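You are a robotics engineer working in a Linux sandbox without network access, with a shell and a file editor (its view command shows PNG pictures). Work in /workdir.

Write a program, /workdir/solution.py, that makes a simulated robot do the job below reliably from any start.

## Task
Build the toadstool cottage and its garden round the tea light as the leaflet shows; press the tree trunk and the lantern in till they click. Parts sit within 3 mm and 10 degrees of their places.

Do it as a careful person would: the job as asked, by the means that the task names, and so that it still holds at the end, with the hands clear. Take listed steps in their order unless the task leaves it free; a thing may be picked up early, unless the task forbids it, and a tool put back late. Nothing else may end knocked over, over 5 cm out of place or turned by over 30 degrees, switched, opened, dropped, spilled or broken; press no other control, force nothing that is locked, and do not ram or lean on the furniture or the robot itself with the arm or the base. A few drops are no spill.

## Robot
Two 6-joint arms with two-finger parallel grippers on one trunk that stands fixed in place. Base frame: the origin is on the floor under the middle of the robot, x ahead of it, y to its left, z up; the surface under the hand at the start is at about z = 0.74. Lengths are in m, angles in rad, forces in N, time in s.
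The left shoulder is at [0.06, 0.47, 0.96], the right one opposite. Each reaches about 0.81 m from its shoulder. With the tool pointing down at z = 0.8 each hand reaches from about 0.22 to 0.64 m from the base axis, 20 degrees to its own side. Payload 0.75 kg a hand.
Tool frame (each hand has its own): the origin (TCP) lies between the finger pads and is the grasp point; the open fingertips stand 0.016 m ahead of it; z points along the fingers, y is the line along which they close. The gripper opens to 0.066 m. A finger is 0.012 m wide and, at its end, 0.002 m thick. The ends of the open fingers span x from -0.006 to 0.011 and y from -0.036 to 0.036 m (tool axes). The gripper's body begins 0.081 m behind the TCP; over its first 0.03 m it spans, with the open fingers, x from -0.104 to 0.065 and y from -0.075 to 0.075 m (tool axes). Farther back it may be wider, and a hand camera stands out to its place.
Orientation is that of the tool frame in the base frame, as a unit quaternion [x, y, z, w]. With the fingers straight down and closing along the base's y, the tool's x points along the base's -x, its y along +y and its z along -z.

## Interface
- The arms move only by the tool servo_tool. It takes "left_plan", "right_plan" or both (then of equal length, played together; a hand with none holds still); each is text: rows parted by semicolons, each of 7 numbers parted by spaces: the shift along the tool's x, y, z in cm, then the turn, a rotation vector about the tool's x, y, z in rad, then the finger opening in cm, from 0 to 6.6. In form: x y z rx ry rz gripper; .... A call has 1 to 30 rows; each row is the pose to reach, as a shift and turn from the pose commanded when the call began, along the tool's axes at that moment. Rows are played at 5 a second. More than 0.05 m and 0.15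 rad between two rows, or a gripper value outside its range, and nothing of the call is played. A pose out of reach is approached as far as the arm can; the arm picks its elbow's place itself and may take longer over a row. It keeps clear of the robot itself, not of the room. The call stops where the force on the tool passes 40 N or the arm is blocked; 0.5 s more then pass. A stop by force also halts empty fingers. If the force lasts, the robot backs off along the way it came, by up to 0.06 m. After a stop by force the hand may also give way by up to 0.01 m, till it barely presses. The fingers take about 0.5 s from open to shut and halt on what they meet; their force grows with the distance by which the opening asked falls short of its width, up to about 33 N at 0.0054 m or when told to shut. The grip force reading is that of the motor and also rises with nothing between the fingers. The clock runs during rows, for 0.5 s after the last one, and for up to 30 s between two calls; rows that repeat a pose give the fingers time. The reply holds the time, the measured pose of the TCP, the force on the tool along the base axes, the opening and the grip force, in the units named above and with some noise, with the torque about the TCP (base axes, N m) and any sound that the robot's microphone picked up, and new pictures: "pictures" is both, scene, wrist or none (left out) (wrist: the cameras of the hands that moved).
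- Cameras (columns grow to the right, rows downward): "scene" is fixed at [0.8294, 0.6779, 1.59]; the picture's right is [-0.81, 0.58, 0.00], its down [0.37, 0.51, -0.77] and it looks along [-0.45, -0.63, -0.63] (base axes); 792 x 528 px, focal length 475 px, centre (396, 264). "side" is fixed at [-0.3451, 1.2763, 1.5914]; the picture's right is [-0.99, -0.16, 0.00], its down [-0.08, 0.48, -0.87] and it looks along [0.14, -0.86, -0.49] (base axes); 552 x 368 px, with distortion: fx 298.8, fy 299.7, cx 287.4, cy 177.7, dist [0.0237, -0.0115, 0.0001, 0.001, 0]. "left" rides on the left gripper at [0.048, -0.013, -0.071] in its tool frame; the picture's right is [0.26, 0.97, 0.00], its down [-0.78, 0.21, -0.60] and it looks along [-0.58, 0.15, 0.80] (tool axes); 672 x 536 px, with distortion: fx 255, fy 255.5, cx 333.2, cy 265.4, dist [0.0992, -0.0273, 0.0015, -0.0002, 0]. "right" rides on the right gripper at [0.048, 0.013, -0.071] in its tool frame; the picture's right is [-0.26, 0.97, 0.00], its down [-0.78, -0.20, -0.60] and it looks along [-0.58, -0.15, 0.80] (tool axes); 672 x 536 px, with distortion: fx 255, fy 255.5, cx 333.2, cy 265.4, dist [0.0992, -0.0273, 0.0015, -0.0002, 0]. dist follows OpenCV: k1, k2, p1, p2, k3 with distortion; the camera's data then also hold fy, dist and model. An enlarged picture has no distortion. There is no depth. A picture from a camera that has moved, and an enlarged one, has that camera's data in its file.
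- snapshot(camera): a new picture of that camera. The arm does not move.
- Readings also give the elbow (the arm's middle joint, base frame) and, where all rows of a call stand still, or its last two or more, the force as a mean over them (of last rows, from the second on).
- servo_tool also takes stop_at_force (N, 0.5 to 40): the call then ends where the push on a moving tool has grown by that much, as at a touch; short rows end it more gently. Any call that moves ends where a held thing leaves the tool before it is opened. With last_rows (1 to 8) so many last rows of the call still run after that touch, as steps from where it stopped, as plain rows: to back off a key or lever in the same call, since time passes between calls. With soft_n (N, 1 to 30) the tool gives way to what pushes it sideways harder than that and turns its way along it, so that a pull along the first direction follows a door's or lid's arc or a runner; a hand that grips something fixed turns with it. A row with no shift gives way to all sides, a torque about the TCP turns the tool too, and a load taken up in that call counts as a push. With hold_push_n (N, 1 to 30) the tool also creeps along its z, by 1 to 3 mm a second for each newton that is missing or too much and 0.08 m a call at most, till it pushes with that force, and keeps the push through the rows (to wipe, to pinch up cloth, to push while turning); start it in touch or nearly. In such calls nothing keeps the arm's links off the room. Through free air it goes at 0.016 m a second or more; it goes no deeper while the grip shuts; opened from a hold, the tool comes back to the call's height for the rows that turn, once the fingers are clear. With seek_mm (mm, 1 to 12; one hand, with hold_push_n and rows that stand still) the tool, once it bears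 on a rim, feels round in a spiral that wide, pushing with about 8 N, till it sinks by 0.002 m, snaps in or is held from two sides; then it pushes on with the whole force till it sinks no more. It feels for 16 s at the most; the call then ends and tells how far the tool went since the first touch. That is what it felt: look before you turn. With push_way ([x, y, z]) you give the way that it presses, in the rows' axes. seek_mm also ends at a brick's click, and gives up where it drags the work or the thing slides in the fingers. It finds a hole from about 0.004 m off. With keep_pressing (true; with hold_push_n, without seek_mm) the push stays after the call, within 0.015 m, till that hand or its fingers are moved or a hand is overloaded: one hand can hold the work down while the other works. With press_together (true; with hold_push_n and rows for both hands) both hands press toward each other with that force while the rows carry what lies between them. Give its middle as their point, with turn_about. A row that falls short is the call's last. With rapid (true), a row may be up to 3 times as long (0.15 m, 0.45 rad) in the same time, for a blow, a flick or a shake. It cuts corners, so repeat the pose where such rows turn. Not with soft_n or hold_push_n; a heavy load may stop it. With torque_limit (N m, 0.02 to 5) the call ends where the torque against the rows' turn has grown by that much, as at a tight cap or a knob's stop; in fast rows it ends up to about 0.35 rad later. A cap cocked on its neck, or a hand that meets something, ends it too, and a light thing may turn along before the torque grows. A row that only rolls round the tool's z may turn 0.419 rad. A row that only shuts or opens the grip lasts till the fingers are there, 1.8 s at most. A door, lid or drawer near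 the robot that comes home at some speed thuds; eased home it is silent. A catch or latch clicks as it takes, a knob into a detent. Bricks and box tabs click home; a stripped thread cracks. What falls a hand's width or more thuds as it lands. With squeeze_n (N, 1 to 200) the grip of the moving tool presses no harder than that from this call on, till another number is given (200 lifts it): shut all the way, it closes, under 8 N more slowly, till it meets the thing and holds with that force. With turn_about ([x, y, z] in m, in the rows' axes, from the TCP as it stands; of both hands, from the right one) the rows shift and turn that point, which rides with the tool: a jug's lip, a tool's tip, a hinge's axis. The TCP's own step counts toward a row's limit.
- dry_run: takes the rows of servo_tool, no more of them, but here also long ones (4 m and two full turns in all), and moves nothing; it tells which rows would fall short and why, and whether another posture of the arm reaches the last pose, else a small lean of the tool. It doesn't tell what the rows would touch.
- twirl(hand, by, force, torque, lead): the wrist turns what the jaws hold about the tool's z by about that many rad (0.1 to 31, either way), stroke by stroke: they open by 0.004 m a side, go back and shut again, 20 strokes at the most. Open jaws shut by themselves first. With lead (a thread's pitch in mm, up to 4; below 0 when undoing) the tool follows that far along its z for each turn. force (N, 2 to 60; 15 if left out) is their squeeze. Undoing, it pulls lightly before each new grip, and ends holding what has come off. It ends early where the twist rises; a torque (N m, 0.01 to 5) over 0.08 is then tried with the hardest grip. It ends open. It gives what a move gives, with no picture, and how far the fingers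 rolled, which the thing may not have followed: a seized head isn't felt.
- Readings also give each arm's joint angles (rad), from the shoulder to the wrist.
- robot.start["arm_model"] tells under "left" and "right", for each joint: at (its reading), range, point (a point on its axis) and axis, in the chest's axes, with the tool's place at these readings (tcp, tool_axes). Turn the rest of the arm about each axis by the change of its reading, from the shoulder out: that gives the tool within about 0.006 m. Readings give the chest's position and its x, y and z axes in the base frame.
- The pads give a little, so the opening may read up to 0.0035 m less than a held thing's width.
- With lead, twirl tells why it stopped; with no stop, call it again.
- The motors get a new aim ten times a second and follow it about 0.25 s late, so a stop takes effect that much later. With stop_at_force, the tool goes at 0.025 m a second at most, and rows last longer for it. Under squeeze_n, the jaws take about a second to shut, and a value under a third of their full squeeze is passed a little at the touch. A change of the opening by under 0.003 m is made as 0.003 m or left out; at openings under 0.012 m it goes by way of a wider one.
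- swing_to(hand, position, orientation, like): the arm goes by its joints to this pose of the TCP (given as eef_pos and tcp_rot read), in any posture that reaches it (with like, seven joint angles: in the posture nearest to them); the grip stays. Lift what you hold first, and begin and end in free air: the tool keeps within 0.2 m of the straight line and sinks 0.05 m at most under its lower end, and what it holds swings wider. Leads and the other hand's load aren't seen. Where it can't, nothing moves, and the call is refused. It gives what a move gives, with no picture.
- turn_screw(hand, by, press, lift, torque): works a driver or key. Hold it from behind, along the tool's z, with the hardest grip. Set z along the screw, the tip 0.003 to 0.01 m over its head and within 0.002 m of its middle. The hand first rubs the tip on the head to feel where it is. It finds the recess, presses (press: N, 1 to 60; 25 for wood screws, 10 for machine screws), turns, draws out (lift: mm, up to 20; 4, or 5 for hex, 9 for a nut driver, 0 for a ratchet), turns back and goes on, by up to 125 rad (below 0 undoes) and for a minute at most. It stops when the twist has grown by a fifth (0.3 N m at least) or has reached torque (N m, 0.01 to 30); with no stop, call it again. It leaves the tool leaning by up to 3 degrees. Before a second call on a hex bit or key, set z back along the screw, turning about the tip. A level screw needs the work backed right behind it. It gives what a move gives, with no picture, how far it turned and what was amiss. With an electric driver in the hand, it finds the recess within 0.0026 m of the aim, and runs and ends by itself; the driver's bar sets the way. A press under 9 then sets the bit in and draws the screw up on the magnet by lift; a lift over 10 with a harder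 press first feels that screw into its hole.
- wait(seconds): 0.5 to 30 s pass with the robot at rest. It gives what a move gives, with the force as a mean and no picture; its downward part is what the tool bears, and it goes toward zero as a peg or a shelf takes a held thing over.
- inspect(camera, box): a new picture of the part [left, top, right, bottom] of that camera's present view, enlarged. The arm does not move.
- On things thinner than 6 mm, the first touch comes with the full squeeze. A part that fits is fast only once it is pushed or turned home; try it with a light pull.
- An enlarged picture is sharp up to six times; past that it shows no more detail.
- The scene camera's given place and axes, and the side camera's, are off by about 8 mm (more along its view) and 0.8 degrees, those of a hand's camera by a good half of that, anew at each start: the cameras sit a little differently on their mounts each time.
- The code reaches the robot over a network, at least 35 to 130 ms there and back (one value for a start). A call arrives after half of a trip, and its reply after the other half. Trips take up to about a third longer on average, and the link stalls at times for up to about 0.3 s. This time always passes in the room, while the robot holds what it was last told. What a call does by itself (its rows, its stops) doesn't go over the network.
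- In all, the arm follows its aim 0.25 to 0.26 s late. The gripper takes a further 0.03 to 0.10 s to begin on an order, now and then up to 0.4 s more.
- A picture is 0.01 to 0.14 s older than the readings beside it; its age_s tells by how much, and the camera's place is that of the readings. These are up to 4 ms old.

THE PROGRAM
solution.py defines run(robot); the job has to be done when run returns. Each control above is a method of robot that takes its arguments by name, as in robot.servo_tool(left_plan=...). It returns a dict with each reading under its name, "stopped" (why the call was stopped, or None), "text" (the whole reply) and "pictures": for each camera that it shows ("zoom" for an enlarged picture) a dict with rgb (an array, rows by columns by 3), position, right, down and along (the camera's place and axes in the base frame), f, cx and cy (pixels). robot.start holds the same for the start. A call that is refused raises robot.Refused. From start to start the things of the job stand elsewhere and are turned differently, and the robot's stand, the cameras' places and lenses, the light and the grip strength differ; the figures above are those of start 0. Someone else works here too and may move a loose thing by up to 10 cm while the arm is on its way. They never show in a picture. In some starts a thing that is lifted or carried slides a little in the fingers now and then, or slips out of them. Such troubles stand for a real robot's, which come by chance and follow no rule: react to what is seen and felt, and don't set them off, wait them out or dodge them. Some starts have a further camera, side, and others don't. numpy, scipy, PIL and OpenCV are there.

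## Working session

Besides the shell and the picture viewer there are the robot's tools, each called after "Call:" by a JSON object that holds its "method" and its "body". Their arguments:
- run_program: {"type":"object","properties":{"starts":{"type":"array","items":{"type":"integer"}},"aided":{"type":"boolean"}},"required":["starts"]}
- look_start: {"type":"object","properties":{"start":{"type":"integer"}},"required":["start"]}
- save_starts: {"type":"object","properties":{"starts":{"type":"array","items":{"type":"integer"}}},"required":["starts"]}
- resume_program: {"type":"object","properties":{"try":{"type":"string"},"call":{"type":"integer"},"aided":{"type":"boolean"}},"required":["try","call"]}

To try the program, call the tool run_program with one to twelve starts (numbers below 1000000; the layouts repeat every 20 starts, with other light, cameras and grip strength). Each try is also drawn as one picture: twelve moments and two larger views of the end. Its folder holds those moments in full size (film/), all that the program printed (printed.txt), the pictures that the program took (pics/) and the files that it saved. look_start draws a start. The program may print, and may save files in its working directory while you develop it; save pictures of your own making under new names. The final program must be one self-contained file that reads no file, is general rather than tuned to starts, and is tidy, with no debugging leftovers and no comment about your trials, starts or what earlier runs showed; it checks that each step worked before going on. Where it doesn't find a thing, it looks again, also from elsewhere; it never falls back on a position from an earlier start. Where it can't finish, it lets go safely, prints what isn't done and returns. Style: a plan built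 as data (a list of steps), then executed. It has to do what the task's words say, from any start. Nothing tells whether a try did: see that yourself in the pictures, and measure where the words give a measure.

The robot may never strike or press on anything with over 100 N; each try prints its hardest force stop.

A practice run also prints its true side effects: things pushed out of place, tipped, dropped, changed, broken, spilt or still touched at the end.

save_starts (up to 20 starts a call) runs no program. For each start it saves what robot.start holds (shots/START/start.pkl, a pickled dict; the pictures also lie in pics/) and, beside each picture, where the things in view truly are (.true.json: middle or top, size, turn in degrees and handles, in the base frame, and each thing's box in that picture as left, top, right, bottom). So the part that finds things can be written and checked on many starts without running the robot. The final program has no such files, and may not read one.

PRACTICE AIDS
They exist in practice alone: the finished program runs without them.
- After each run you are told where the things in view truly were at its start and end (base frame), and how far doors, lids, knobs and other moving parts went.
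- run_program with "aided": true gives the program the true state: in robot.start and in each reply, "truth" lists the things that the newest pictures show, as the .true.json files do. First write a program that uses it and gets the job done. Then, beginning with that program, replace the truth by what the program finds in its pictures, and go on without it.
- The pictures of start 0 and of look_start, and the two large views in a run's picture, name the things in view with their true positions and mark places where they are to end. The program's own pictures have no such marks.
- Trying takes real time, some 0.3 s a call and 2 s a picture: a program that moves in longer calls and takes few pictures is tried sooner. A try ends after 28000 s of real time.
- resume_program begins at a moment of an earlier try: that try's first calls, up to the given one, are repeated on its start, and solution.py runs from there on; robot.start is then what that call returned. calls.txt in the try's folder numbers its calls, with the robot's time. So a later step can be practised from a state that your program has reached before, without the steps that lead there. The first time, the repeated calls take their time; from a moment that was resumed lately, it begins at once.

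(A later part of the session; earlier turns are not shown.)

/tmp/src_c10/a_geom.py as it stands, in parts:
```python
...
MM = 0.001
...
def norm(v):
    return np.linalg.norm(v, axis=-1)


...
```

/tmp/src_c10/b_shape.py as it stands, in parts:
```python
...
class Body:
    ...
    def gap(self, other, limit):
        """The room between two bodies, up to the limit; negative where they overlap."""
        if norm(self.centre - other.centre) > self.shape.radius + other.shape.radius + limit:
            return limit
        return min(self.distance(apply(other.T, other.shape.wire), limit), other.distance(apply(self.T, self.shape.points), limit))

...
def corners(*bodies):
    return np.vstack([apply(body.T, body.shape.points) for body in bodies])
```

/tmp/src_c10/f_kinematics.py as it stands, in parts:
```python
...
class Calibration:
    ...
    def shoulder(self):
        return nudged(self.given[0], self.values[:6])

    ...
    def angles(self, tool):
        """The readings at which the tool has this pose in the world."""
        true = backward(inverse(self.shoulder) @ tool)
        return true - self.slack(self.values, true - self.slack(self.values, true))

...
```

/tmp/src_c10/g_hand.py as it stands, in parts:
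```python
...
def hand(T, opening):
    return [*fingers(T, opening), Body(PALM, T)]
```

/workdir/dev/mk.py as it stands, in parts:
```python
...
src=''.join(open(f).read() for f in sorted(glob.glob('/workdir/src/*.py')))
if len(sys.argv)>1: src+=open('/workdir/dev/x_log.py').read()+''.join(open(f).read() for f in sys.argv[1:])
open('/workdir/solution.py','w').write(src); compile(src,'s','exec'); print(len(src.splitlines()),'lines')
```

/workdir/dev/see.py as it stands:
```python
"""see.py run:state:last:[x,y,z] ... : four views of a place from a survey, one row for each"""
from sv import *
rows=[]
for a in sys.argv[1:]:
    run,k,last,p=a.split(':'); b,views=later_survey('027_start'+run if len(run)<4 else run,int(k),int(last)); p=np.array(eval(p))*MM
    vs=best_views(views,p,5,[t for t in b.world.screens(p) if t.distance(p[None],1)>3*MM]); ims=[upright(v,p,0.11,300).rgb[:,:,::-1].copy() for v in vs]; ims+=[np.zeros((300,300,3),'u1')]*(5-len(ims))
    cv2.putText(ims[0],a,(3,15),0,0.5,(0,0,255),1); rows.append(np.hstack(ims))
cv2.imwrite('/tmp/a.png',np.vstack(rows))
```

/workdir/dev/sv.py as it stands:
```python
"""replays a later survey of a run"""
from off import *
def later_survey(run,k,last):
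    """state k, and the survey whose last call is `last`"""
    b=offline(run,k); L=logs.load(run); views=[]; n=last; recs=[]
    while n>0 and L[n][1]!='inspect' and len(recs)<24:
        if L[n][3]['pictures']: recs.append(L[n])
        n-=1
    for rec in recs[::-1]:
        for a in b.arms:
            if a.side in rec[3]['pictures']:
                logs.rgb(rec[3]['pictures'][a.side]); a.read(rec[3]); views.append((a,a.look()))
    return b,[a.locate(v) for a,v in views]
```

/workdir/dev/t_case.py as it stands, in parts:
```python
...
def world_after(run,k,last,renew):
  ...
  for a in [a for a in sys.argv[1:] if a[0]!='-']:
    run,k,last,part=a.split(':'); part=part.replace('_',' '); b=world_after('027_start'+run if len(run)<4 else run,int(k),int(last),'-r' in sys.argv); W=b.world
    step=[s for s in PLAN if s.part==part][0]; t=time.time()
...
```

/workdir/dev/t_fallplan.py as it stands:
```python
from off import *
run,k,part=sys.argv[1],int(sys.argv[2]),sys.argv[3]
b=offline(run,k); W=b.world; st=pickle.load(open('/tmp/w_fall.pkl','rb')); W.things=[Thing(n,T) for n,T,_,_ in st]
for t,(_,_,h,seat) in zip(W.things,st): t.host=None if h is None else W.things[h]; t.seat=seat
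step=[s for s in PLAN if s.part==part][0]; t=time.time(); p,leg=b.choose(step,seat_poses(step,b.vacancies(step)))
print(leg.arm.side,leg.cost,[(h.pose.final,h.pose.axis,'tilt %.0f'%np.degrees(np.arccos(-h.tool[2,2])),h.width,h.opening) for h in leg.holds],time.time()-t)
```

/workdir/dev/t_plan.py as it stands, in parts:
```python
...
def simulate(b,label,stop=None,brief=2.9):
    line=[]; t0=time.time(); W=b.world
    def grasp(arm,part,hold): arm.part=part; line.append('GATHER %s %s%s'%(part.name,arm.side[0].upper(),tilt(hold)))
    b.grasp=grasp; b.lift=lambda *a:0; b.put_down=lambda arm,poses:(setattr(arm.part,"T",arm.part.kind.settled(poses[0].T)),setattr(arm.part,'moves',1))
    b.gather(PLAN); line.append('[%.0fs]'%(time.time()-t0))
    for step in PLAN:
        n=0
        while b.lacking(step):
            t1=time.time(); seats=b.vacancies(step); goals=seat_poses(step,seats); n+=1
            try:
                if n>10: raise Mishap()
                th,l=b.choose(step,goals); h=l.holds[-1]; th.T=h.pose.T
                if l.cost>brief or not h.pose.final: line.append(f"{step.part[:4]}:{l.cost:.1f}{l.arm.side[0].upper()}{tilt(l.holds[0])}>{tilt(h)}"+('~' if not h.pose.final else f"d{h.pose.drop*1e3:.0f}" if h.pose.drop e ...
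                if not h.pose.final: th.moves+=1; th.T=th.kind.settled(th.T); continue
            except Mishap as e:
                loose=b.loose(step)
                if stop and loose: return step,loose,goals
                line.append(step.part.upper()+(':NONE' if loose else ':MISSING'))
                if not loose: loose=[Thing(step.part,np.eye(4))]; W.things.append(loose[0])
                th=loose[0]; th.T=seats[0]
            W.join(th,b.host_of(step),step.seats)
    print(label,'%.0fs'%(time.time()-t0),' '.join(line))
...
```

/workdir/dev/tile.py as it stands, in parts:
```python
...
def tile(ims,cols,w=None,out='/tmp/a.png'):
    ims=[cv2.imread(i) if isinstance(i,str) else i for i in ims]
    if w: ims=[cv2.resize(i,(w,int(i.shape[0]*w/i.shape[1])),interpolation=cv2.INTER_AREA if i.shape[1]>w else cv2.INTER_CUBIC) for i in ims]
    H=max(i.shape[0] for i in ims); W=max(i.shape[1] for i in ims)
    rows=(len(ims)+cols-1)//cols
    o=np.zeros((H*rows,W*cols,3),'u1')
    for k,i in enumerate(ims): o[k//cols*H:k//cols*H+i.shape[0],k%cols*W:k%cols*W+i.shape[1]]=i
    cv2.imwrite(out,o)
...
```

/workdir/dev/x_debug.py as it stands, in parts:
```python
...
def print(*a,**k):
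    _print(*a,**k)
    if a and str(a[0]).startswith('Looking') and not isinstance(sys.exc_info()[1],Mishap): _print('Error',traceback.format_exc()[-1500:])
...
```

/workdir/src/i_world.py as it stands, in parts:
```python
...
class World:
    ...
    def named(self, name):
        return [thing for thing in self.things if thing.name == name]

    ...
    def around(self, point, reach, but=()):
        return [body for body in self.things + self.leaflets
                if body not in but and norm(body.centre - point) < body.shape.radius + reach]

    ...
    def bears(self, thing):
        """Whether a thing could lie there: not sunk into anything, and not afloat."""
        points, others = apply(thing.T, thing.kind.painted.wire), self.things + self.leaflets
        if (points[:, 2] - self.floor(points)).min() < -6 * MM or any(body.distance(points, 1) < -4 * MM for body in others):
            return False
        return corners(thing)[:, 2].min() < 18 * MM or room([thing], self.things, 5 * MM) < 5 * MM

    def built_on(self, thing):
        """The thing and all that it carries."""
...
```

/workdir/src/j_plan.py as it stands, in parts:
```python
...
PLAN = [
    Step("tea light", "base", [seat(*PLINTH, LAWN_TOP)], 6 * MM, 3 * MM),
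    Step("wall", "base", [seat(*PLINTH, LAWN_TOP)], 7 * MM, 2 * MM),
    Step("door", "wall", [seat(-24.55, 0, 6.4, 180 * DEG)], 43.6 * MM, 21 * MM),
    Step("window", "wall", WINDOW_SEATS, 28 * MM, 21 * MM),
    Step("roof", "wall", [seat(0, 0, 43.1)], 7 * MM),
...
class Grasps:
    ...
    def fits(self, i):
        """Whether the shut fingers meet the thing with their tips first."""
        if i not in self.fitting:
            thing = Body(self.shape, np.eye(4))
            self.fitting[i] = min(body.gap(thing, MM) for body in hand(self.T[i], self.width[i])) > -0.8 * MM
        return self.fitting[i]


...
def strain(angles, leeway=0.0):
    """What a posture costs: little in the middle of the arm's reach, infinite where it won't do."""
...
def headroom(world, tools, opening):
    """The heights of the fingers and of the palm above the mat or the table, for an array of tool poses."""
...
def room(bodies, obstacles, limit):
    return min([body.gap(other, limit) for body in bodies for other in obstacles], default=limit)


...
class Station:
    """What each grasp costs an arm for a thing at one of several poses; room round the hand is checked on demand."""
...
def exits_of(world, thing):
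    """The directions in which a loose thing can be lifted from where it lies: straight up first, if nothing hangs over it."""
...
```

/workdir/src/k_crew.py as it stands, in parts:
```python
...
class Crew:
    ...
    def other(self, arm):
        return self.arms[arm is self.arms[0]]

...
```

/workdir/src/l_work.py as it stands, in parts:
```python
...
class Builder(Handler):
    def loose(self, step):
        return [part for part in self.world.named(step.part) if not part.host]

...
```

```bash
cd /workdir; cat > /tmp/e.py <<'E'
import sys; sys.path.insert(0,'/workdir/dev'); from ed import *
f='src/i_world.py'
sub(f,'''            return False
        return corners(thing)''','''            return False
        if any(norm(other.centre - thing.centre) < 8 * MM for other in self.named(thing.name)):
            return False
        return corners(thing)''')
E
dev/py /tmp/e.py; sed -i 's/b\.vacancies/b.world.vacancies/; s/b\.host_of/b.world.host_of/' dev/t_plan.py dev/t_rand.py dev/t_fallplan.py
cat > dev/why.py <<'E'
from t_case import *
run,k,last,part=sys.argv[1].split(':'); part=part.replace('_',' '); b=world_after('027_start'+run,int(k),int(last),False); W=b.world
step=[s for s in PLAN if s.part==part][0]
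th=min(b.loose(step),key=lambda p:norm(p.centre-np.array(eval(sys.argv[2]))*MM)); print(th.centre*1e3,th.T[:3,2],'mat',W.mat*1e3,[ (a.calibration.shoulder[:3,3]*1e3) for a in b.arms])
ex=exits_of(W,th); print('exits',[np.round(e.axis,1).tolist() for e in ex],'room',[(getattr(o,'name','leaflet'),round(th.gap(o,0.02)*1e3,1)) for o in W.around(th.centre,0.03,[th])])
G=th.kind.all_grasps
for arm in b.arms:
    st=Station(W,arm,th,G,ex[:1],0.9); tools=st.tools.reshape(-1,4,4); w=np.tile(G.width,len(st.poses))
    ok=(tools[:,2,2]<-0.21)&(np.abs(tools[:,2,1])<0.59); tips,palm=headroom(W,tools,w+8*MM); ang=arm.calibration.angles(tools)
    a=ok&(tips>-0.4*MM); c=a&(palm>3.3*MM); d=c&~np.isnan(ang).any(1); e=d&np.isfinite(strain(ang,0.9))
    print(arm.side,'level',ok.sum(),'tips',a.sum(),'palm',c.sum(),'reach',d.sum(),'strain',e.sum(),'finite',np.isfinite(st.costs).sum())
    if d.any() and not e.any(): print(ang[d][np.argsort(-ang[d][:,2])[:5]])
    rows=[]
    for s,i in np.argwhere(np.isfinite(st.costs))[::max(1,np.isfinite(st.costs).sum()//300)]:
        if G.fits(i):
            op=max(G.width[i]+4.5*MM,13*MM); *tp,pl=hand(st.tools[s,i],op); obs=W.around(th.centre,0.16,[th])
            rows.append((room(tp,obs,0.01)*1e3,room([pl],obs,0.02)*1e3,G.width[i]*1e3,np.degrees(np.arccos(-st.tools[s,i,2,2])),np.degrees(np.arcsin(abs(st.tools[s,i,2,1])))))
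    print(np.array(sorted(rows,key=lambda r:-min(r[0],r[1]/3))[:4]))
E
dev/py dev/why.py 74:108:648:spot [659,5,1]; dev/py dev/why.py 67:106:579:spot [618,-30,1];  dev/py dev/why.py 62:102:291:window [606,13,50]; dev/py dev/why.py 71:104:337:window [496,-75,50]
```

```text
[659.02   5.23   0.57] [-0.02  0.   -1.  ] mat [[ 280. -380.]
 [ 600.  300.]] [array([ 70.53, 480.55, 211.05]), array([  67.35, -463.29,  211.23])]
exits [[0.0, 0.0, 1.0], [0.8, 0.0, 0.6], [0.5, 0.5, 0.6], [0.0, 0.8, 0.6], [-0.5, 0.5, 0.6], [-0.8, 0.0, 0.6], [-0.5, -0.5, 0.6], [-0.0, -0.8, 0.6], [0.5, -0.5, 0.6]] room [('leaflet', np.float64(8.3))]
left level 3024 tips 2169 palm 1583 reach 12 strain 0 finite 0
[[-0.66  1.31  0.56 -0.2   0.41  0.3 ]
 [-0.66  1.31  0.56 -0.21  0.4   0.3 ]
 [-0.71  1.31  0.55  0.26  0.42 -0.27]
 [-0.71  1.32  0.55  0.26  0.41 -0.27]
 [-0.66  1.34  0.54 -0.21  0.4   0.3 ]]
[]
right level 3024 tips 2169 palm 1583 reach 12 strain 0 finite 0
[[ 0.69  1.29  0.6  -0.11  0.39  0.06]
 [ 0.69  1.3   0.6  -0.11  0.39  0.06]
 [ 0.69  1.32  0.58 -0.11  0.38  0.06]
 [ 0.64  1.31  0.56  0.35  0.45 -0.51]
 [ 0.64  1.32  0.56  0.35  0.45 -0.51]]
[]
[617.63 -30.17   0.64] [-0.01 -0.   -1.  ] mat [[ 259. -281.]
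 [ 579.  399.]] [array([ 57.01, 479.38, 211.33]), array([  43.78, -461.64,  210.86])]
exits [[0.0, 0.0, 1.0], [0.8, 0.0, 0.6], [0.5, 0.5, 0.6], [0.0, 0.8, 0.6], [-0.5, 0.5, 0.6], [-0.8, 0.0, 0.6], [-0.5, -0.5, 0.6], [-0.0, -0.8, 0.6], [0.5, -0.5, 0.6]] room [('leaflet', np.float64(10.0))]
left level 3024 tips 2140 palm 1584 reach 9 strain 0 finite 0
[[-0.75  1.3   0.57  0.09  0.35 -0.13]
 [-0.75  1.31  0.57  0.09  0.35 -0.14]
 [-0.7   1.32  0.54 -0.38  0.39  0.45]
 [-0.7   1.33  0.54 -0.38  0.39  0.45]
 [-0.79  1.35  0.48  0.47  0.46 -0.61]]
[]
right level 3024 tips 2140 palm 1584 reach 77 strain 31 finite 31
[[10.    4.59  3.9  36.92  0.21]
 [10.    2.55  3.9  36.92  0.21]
 [ 6.98  0.6   3.9  51.88  0.  ]
 [ 6.07  0.52  3.9  51.88  0.  ]]
[606.18  13.22  49.95] [-0.7   0.4   0.59] mat [[ 379. -341.]
 [ 699.  339.]] [array([ 77.36, 473.03, 211.55]), array([  74.15, -468.89,  210.73])]
exits [[0.0, 0.0, 1.0]] room [('base', np.float64(7.7)), ('tea light', np.float64(0.3)), ('wall', np.float64(-0.0)), ('door', np.float64(4.7)), ('window', np.float64(9.7))]
left level 800 tips 800 palm 707 reach 93 strain 57 finite 57
[[-4.14 20.   26.   47.58 23.99]
 [-4.14 20.   26.   47.58 23.99]
 [-4.15 20.   26.   47.58 23.99]
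 [-4.24 20.   26.   53.96 23.99]]
right level 800 tips 800 palm 707 reach 50 strain 18 finite 18
[[-4.36  6.49 20.5  66.29 36.04]
 [-4.36  6.49 20.5  66.29 36.04]
 [-4.38 -1.88 20.5  72.12 36.04]
 [-4.38 -1.88 20.5  72.12 36.04]]
[496.09 -75.52  49.66] [-0.24  0.45  0.86] mat [[ 271. -431.]
 [ 591.  249.]] [array([ 67.67, 482.73, 210.96]), array([  66.74, -456.61,  210.97])]
exits [[0.0, 0.0, 1.0]] room [('base', np.float64(10.0)), ('tea light', np.float64(0.4)), ('wall', np.float64(0.4)), ('door', np.float64(6.0)), ('leaflet', 20.0)]
left level 816 tips 816 palm 729 reach 253 strain 187 finite 187
[[-2.35 20.   26.   30.92  1.  ]
 [-2.48 20.   26.   38.42  1.  ]
 [-2.72 20.   26.   30.92  1.  ]
 [-2.72 20.   26.   30.92  1.  ]]
right level 816 tips 816 palm 729 reach 404 strain 395 finite 395
[[-1.38  4.72 26.   74.1   1.  ]
 [-2.34 -2.73 26.   74.1   1.  ]
 [-2.42 11.49 26.   66.6   1.  ]
 [-2.67  3.11 26.   74.1   1.  ]]
```

```bash
cd /workdir; rm /tmp/w_027_start66_107.pkl /tmp/w_027_start62_107.pkl; (timeout 560 dev/py dev/t_case.py 64:107:840:large_tier 67:114:1076:large_tier 76:111:1023:large_tier 76:120:1645:medium_tier 68:111:1119:small_tier  > /tmp/o1 2>&1 &  timeout 560 dev/py dev/t_case.py 73:116:1289:trunk 66:107:770:spot 62:107:657:spot 62:115:1365:fence 64:104:377:roof 026_start51:102:351:roof > /tmp/o2 2>&1; wait); cat /tmp/o1 /tmp/o2; grep -n "SURVEY\|base has not" runs/027_start64/printed.txt | cut -c1-100 | head -8; grep SURVEY runs/026_start51/printed.txt | head -3 | cut -c1-80; ls runs/026_start51/state1*
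```

```text
027_start64 107 10s new [('large tier', [498, 14, 28], 180, '0.81', '')] lack []
    64:107:840:large_tier [497.77  14.21  27.92] right 6.4 [(False, [0.0, 0.0, 1.0], 'tilt 60', 'part 180', 'w 46/57'), (False, [0.0, 0.0, 1.0], 'tilt 50', 'part 70', 'w 46/57')] 12s
027_start67 114 20s new [('large tier', [447, -63, 8], 180, '0.77', ''), ('spot', [618, -30, 1], 179, '0.58', '')] lack []
    67:114:1076:large_tier [446.57 -62.92   7.97] right 3.5 [(False, [0.0, 0.0, 1.0], 'tilt 8', 'part 180', 'w 46/57'), (False, [0.0, 0.0, 1.0], 'tilt 14', 'part 158', 'w 46/57')] 29s
027_start76 111 9s new [('large tier', [503, 36, 28], 180, '0.79', '')] lack ['window']
    76:111:1023:large_tier [502.69  36.35  27.97] left 7.7 [(False, [-0.8, 0.0, 0.6], 'tilt 60', 'part 180', 'w 46/57'), (False, [0.0, 0.0, 1.0], 'tilt 50', 'part 70', 'w 46/57')] 11s
027_start76 120 114s new [('medium tier', [676, 55, -2], 180, '0.78', ''), ('spot', [581, 210, 1], 61, '0.00', '')] lack ['roof', 'window']
    76:120:1645:medium_tier [675.68  55.12  -1.75] there is no way to take the medium tier to its place 10s
027_start68 111 11s new [('small tier', [553, -61, 8], 118, '0.77', '')] lack []
    68:111:1119:small_tier [553.04 -61.03   8.03] there is no way to take the small tier to its place 29s
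027_start73 116 44s new [('trunk', [604, -114, 6], 93, '0.64', ''), ('spot', [538, -52, 29], 95, '0.58', '')] lack []
    73:116:1289:trunk [ 603.71 -113.52    6.41] right 3.7 [(False, [0.0, 0.0, 1.0], 'tilt 28', 'part 93', 'w 5/26'), (False, [0.0, 0.0, 1.0], 'tilt 30', 'part 90', 'w 5/26')] 10s
027_start66 107 36s new [('spot', [686, 49, 0], 98, '0.48', '')] lack []
    66:107:770:spot [686.43  48.95   0.  ] there is no way to take the spot to its place 37s
027_start62 107 23s new [('spot', [650, 112, 6], 63, '0.59', '')] lack ['window']
    62:107:657:spot [650.28 112.38   5.64] left 7.4 [(False, [-0.8, 0.0, 0.6], 'tilt 31', 'part 63', 'w 17/28'), (False, [0.0, 0.0, 1.0], 'tilt 1', 'part 61', 'w 17/28')] 44s
027_start62 115 102s new [('fence', [572, 2, 24], 91, '0.42', ''), ('spot', [582, 36, 87], 37, '0.74', ''), ('spot', [607, 8, 91], 35, '0.63', ''), ('spot', [609, 62, 91], 35, '0.62', '')] lack ['window']
    62:115:1365:fence [571.6    1.72  24.13] right 5.8 [(False, [0.0, 0.0, 1.0], 'tilt 37', 'part 91', 'w 40/51'), (False, [0.0, 0.0, 1.0], 'tilt 38', 'part 90', 'w 40/51')] 5s
Traceback (most recent call last):
  File "/workdir/dev/t_case.py", line 16, in <module>
    run,k,last,part=a.split(':'); part=part.replace('_',' '); b=world_after('027_start'+run if len(run)<4 else run,int(k),int(last),'-r' in sys.argv); W=b.world
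                                                                ~~~~~~~~~~~^^^^^^^^^^^^^^^^^^^^^^^^^^^^^^^^^^^^^^^^^^^^^^^^^^^^^^^^^^^^^^^^^^^^^^^^^^
  File "/workdir/dev/t_case.py", line 8, in world_after
    W.update(Volume(views,WORKSPACE,0.125,W.leaflets),views); b.take_stock(PLAN)
    ~~~~~~~~^^^^^^^^^^^^^^^^^^^^^^^^^^^^^^^^^^^^^^^^^^^^^^^^
  File "/workdir/src/i_world.py", line 318, in update
    self.trace(thing, volume, views)
    ~~~~~~~~~~^^^^^^^^^^^^^^^^^^^^^^
  File "/workdir/src/i_world.py", line 309, in trace
    raise Mishap(f"the {thing.name} has not been found again")
lib.Mishap: the base has not been found again
2:[32] SURVEY 100 new: 21 lack [] moved []
21:[79] SURVEY 101 new: [('tea light', [542.0, 84.0, 36.0], 0)] lack [] moved []
173:Looking anew, as the base has not been found again.
174:Looking anew, as the base has not been found again.
175:Looking anew, as the base has not been found again.
177:[403] SURVEY 105 new: [('roof', [468.0, 82.0, 51.0], 52), ('block', [515.0, -232.0, 8.0], 4)] la
392:[740] SURVEY 106 new: [('trunk', [551.0, -2.0, 57.0], 0)] lack [] moved []
447:[840] SURVEY 107 new: [('large tier', [498.0, 14.0, 28.0], 180)] lack [] moved []
[32] SURVEY new: 21 lack [] moved []
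[351] SURVEY new: [] lack ['roof', 'window'] moved []
[376] SURVEY new: [] lack ['roof', 'window'] moved [('rack', 2.4)]ls: cannot access 'runs/026_start51/state1*': No such file or directory
```

```bash
cd /workdir; dev/py dev/why.py 68:111:1119:small_tier [553,-61,8]; dev/py dev/see.py 68:111:1119:[553,-61,8] 62:107:657:[650,112,6] 66:107:770:[686,49,0] 76:120:1645:[676,55,0] 77:114:1527:[530,100,60]; grep -n -B25 -m1 "Once more, as the roof" runs/027_start77/printed.txt | cut -c1-170
```

```text
[553.04 -61.03   8.03] [ 0.47 -0.75 -0.47] mat [[ 271. -341.]
 [ 591.  339.]] [array([ 63.91, 466.94, 209.85]), array([  62.16, -472.61,  211.71])]
exits [[0.0, 0.0, 1.0], [0.8, 0.0, 0.6], [0.5, 0.5, 0.6], [0.0, 0.8, 0.6], [-0.5, -0.5, 0.6], [-0.0, -0.8, 0.6], [0.5, -0.5, 0.6]] room [('base', np.float64(-1.7)), ('trunk', 20.0), ('leaflet', 20.0)]
left level 1106 tips 466 palm 359 reach 65 strain 48 finite 48
[[-11.75 -15.62  26.5   43.4   26.19]
 [-12.02 -21.21  26.5   39.94   8.81]
 [-12.48 -29.25  26.5   49.34  26.2 ]
 [-12.58 -22.38  26.5   39.48   0.01]]
right level 1106 tips 466 palm 359 reach 95 strain 66 finite 66
[[-2.12 -3.91 26.5  54.09 17.58]
 [-2.65 -2.75 26.5  54.09 17.58]
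 [-2.76  4.8  26.5  40.44 17.58]
 [-2.9  -1.17 26.5  47.18 17.58]]
802-[1420]   m342 lantern s=0.83 n=495 d( -0.0  -0.7   0.2)mm ( -0.7   0.1  -0.0)deg doubt 0.14
803-[1420]     height 1.4 aside 0.44 turn 0.4
804-[1421]   press [ 0.03  0.   -2.82] F [-2.12 -1.35  5.47] M [0.01 0.05 0.06] moved [ 0.19  0.12 -0.08] lag [-2.23 20.48  2.49 -7.3  -1.06 -6.29]
805-[1422]   press [ 0.05  0.   -5.64] F [-2.69 -1.74  5.39] M [ 0.   -0.05 -0.07] moved [-0.05  0.25 -0.07] lag [ -0.67  22.63   1.27 -14.55   6.21   3.76]
806-[1423]   TEXT ['heard: snap'] {'heard': 'snap'}
807-[1423]   press [ 0.08  0.   -8.45] F [0.88 1.04 6.81] M [0.11 0.06 0.05] moved [-0.55 -1.37 -0.92] lag [  2.88  28.15   5.6  -17.31   3.69   6.74]
808-[1426]   slide right [-0.1   0.17 25.  ] short [-1.17  0.84  4.8 ] F [ 3.57  2.23 -2.7 ]
809-[1429]   m344 lantern s=0.86 n=530 d( -0.0  -0.0   0.3)mm (  0.1   0.5   0.0)deg doubt 0.13
810-[1429]     height 0.5 aside 0.04 turn 0.6
811-[1429] SEATED lantern d(  0.0   0.0   0.5)mm ( -0.0   0.6  -0.0)deg
812-[1455] CONFIRM ['tea light 0.00/0 0.0', 'window 0.00/0 0.0', 'window 0.13/7 0.1', 'spot 0.07/92 1.4', 'spot 0.09/71 1.7', 'spot 0.08/75 1.1', 'spot 0.12/86 2.6', 'lar
813-[1455] SURVEY 113 new: [('door', [508.0, 74.0, 45.0], 1), ('spot', [559.0, 290.0, 6.0], 63), ('spot', [410.0, 155.0, 9.0], 94), ('spot', [529.0, 225.0, 10.0], 179)] l
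814-[1455] ===== 12 spot real 8372 clock 3894.7
815-[1455] PICK spot left [558.56 290.36   6.26] tilt 10 w 16.6 open 27.6 q [-0.41  0.77  1.39  0.17  0.87  2.08]
816-[1457]   m345 spot s=0.88 n=297 d( -0.1  -0.3  -0.5)mm ( -0.7   0.6  -0.6)deg doubt 0.62
817-[1461]   m346 spot s=0.92 n=497 d( -0.0   0.1  -0.2)mm ( -0.2   0.4  -0.0)deg doubt 0.52
818-[1463]   settle left d( -0.9  -1.2  -1.4)mm ( -0.0   0.0  -0.0)deg x2 left [ 0.42 -0.06 -0.46]
819-[1465]   slide left [  0.64   0.2  -17.06] short [ 0.14  0.72 -0.94] F [ 0.88 -0.71  1.37]
820-[1466]   m347 spot s=0.92 n=274 d(  0.1   0.2   0.4)mm ( -0.1   0.2   0.0)deg doubt 0.35
821-[1467]   fingers left span 0.0 opening 15.5 grip 16.0
822-[1467]   held  pad in thing [ 0.    0.54 17.77]
823-[1468]   slide left [ 0.  0. 35.] short [-0.5   0.34 -0.3 ] F [ 0.74  0.01 -2.81]
824-[1469]   m348 spot s=0.77 n=241 d( -0.2  -0.3   0.8)mm (  0.5  -0.2   0.7)deg doubt 0.66
825-[1469] PLACE spot [531.91  51.75  79.63] tilt 27 drop 3 open 28.0 q [-0.7   0.81  1.05 -0.14  0.81  0.66]
826-[1475]   m349 roof FAILED
827:Once more, as the roof is not where it was expected.
```

View /tmp/a.png

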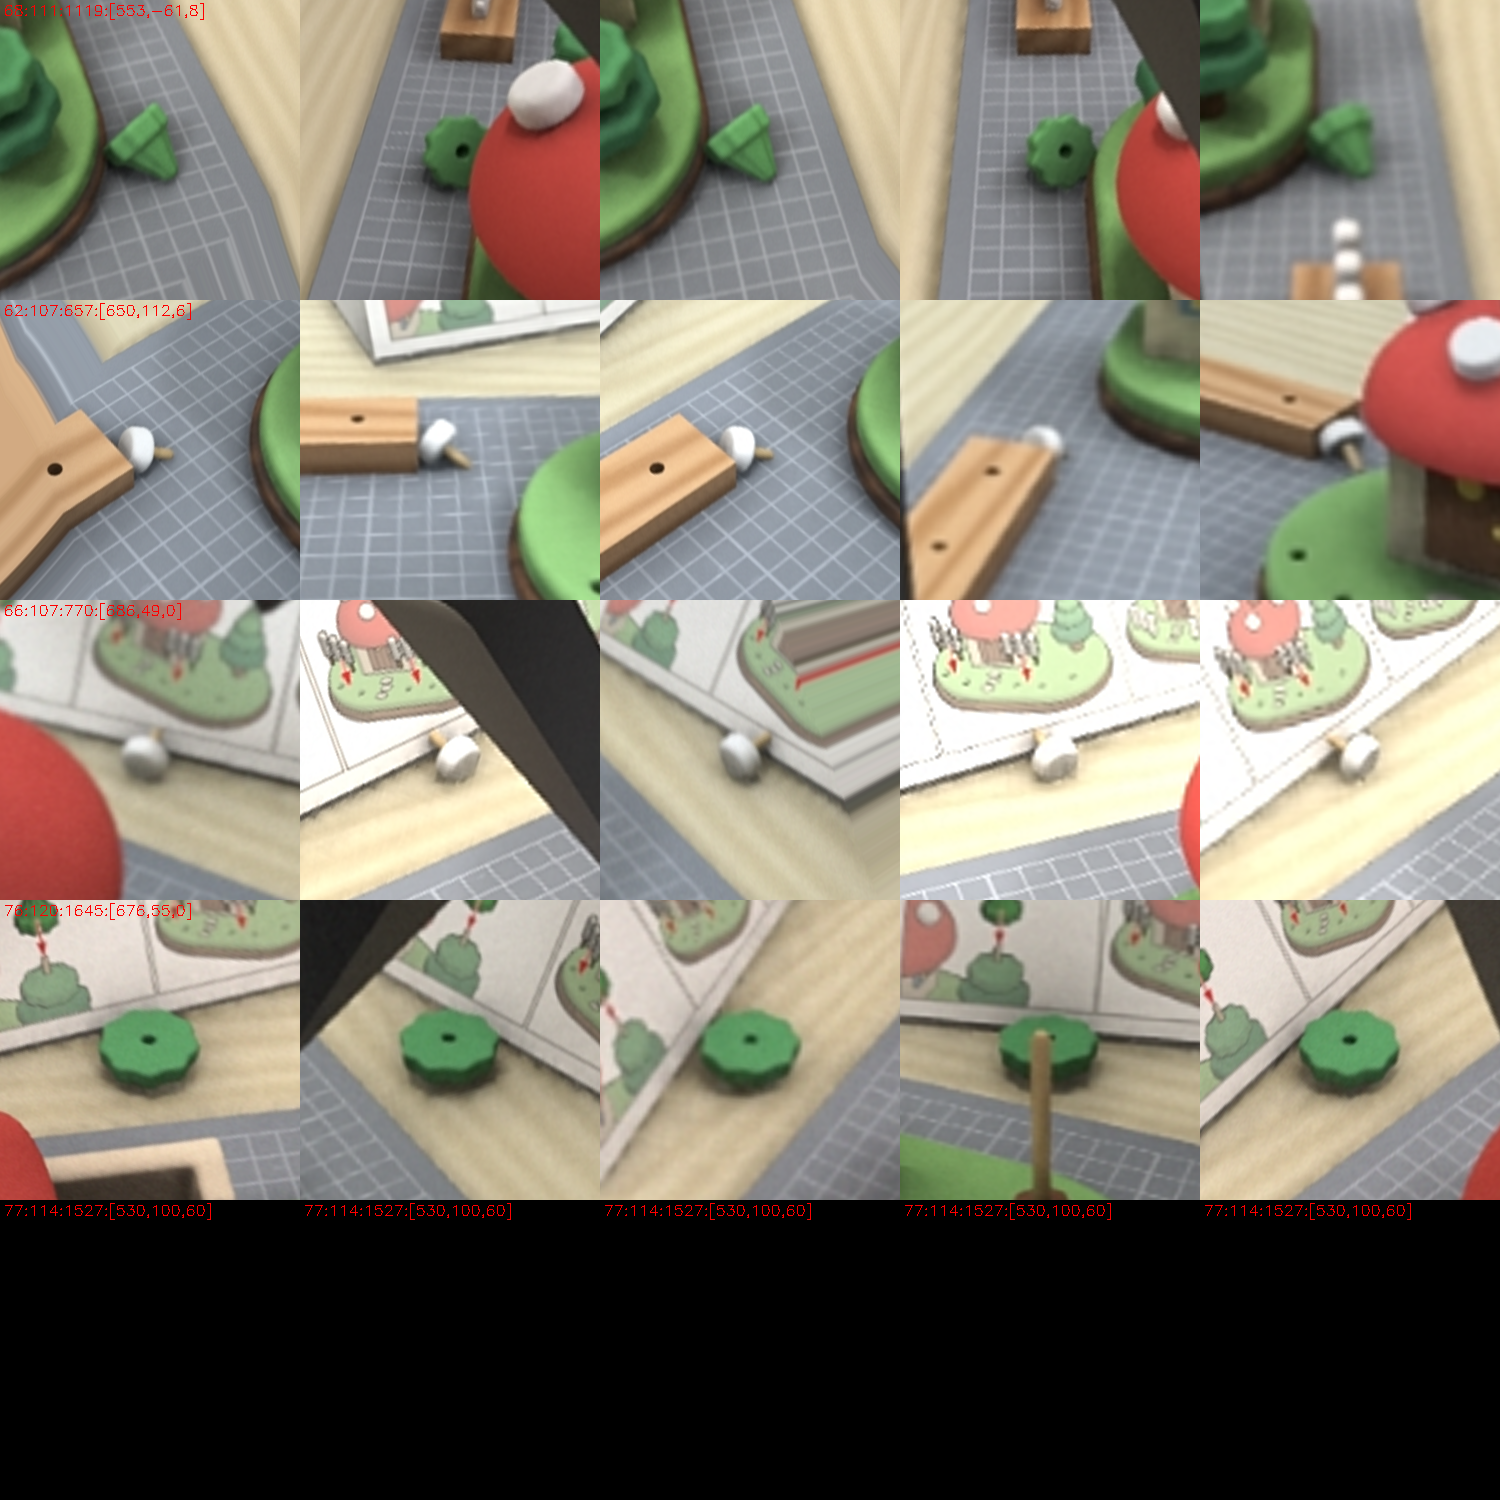

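```bash
cd /workdir; grep -E "=====|PICK|PLACE|Looking|Once|SURVEY|CONFIRM|DROPP" runs/027_start77/printed.txt | awk -F'[][]' '$2>880 && $2<1460 || /^Looking|^Once/' | cut -c1-230 | tail -42
```

```text
[1032] PICK small tier left [495.25 305.13  12.  ] tilt 30 w 26.5 open 37.5 q [-0.15  0.8   1.42 -0.53  1.16  2.21]
[1053] PLACE small tier [540.05  -4.27  70.7 ] tilt 31 drop 3 open 36.3 q [-0.78  0.95  0.86  0.02  0.78 -0.13]
[1101] ===== 13 fence real 5528 clock 2941.8
[1101] PICK fence right [ 590.05 -189.8    22.15] tilt 38 w 7.1 open 18.1 q [ 0.28  0.94  1.08  0.75  1.   -1.68]
[1120] PLACE fence [478.65  33.49   9.71] tilt 37 drop 0 open 18.4 q [ 0.73  1.01  0.94  0.66  0.83 -1.19]
[1178] ===== 14 fence real 5925 clock 3091.2
[1178] PICK fence right [ 590.13 -114.88   22.14] tilt 47 w 39.9 open 50.9 q [ 0.76  0.89  1.31 -1.11  0.56 -1.52]
[1194] PLACE fence [390.68 144.05   3.57] tilt 44 drop 0 open 51.4 q [ 1.24  1.07  0.98 -0.84  0.62  1.29]
[1200] PICK fence left [375.95 136.25   3.57] tilt 60 w 39.9 open 50.9 q [-1.23  0.89  1.58  1.09  1.26 -2.46]
[1214] PLACE fence [485.75 111.71   9.73] tilt 30 drop 0 open 48.1 q [-0.72  0.61  1.67  0.19  0.34  2.7 ]
[1222] DROPPED fence
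Looking anew, as DROP fence.
[1252] CONFIRM ['tea light 0.00/0 0.0', 'window 0.00/0 0.0', 'window 0.00/0 0.0', 'spot 0.64/101 1.7', 'spot 0.62/92 1.8', 'spot 0.71/85 1.8', 'spot 0.75/120 1.5', 'large tier 0.00/0 0.0', 'medium tier 0.00/0 0.0', 'small tier 0.7
[1252] SURVEY 111 new: [('fence', [467.0, 123.0, 14.0], 134)] lack ['door'] moved [('block', 1.6)]
[1252] ===== 14 fence real 6640 clock 3318.3
[1252] PICK fence left [466.65 122.87  14.  ] tilt 22 w 39.9 open 50.9 q [-0.73  0.66  1.65  0.14  0.45 -0.33]
[1263] PLACE fence [390.68 144.05   3.57] tilt 23 drop 0 open 51.4 q [-0.65  0.75  1.49 -0.42  1.08 -0.97]
[1268] PICK fence left [374.97 135.58   3.57] tilt 60 w 39.9 open 50.9 q [-1.23  0.89  1.58  1.09  1.26 -2.46]
[1295] PLACE fence [485.65 111.75   9.64] tilt 31 drop 0 open 51.4 q [-0.75  0.62  1.68  0.42  0.35  2.49]
[1322] ===== 15 lantern real 6997 clock 3504.2
[1322] PICK lantern right [ 453.   -244.14    7.02] tilt 42 w 17.0 open 28.0 q [ 0.17  0.82  1.49  0.74  1.21 -2.29]
[1335] PLACE lantern [493.68 -12.32   8.83] tilt 45 drop 0 open 27.4 q [0.61 0.88 1.18 0.93 0.81 1.61]
[1343] DROPPED lantern
Looking anew, as DROP lantern.
[1371] CONFIRM ['tea light 0.00/0 0.0', 'window 0.00/0 0.0', 'window 0.18/15 0.7', 'spot 0.68/95 2.1', 'spot 0.61/65 2.6', 'spot 0.72/80 2.3', 'spot 0.67/84 2.4', 'large tier 0.00/0 0.0', 'medium tier 0.00/0 0.0', 'small tier 0.75
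[1371] SURVEY 112 new: [('lantern', [512.0, 22.0, 27.0], 87)] lack ['door'] moved []
[1371] ===== 15 lantern real 7581 clock 3656.7
[1371] PICK lantern right [511.63  21.84  27.03] tilt 33 w 12.1 open 16.6 q [ 0.81  0.93  1.11  0.12  0.52 -0.09]
[1383] PLACE lantern [ 399.72 -149.27    5.33] tilt 35 drop 0 open 23.1 q [ 0.55  0.86  1.36  0.57  1.26 -2.3 ]
[1389] PICK lantern right [ 375.19 -134.09    7.1 ] tilt 41 w 17.0 open 28.0 q [ 1.19  0.76  1.64 -0.84  1.04 -0.88]
[1400] PLACE lantern [493.92 -12.25   9.49] tilt 46 drop 0 open 27.4 q [ 0.62  0.87  1.2   0.95  0.77 -1.56]
[1455] CONFIRM ['tea light 0.00/0 0.0', 'window 0.00/0 0.0', 'window 0.13/7 0.1', 'spot 0.07/92 1.4', 'spot 0.09/71 1.7', 'spot 0.08/75 1.1', 'spot 0.12/86 2.6', 'large tier 0.00/0 0.0', 'medium tier 0.00/0 0.0', 'small tier 0.78/
[1455] SURVEY 113 new: [('door', [508.0, 74.0, 45.0], 1), ('spot', [559.0, 290.0, 6.0], 63), ('spot', [410.0, 155.0, 9.0], 94), ('spot', [529.0, 225.0, 10.0], 179)] lack ['spot'] moved []
[1455] ===== 12 spot real 8372 clock 3894.7
[1455] PICK spot left [558.56 290.36   6.26] tilt 10 w 16.6 open 27.6 q [-0.41  0.77  1.39  0.17  0.87  2.08]
Once more, as the roof is not where it was expected.
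Once more, as the roof is not where it was expected.
Once more, as the roof is not where it was expected.
Looking anew, as the roof is not where it was expected.
Looking anew, as there is no way to take the roof to its place.
Looking anew, as there is no way to take the roof to its place.
Looking anew, as there is no way to take the roof to its place.
```

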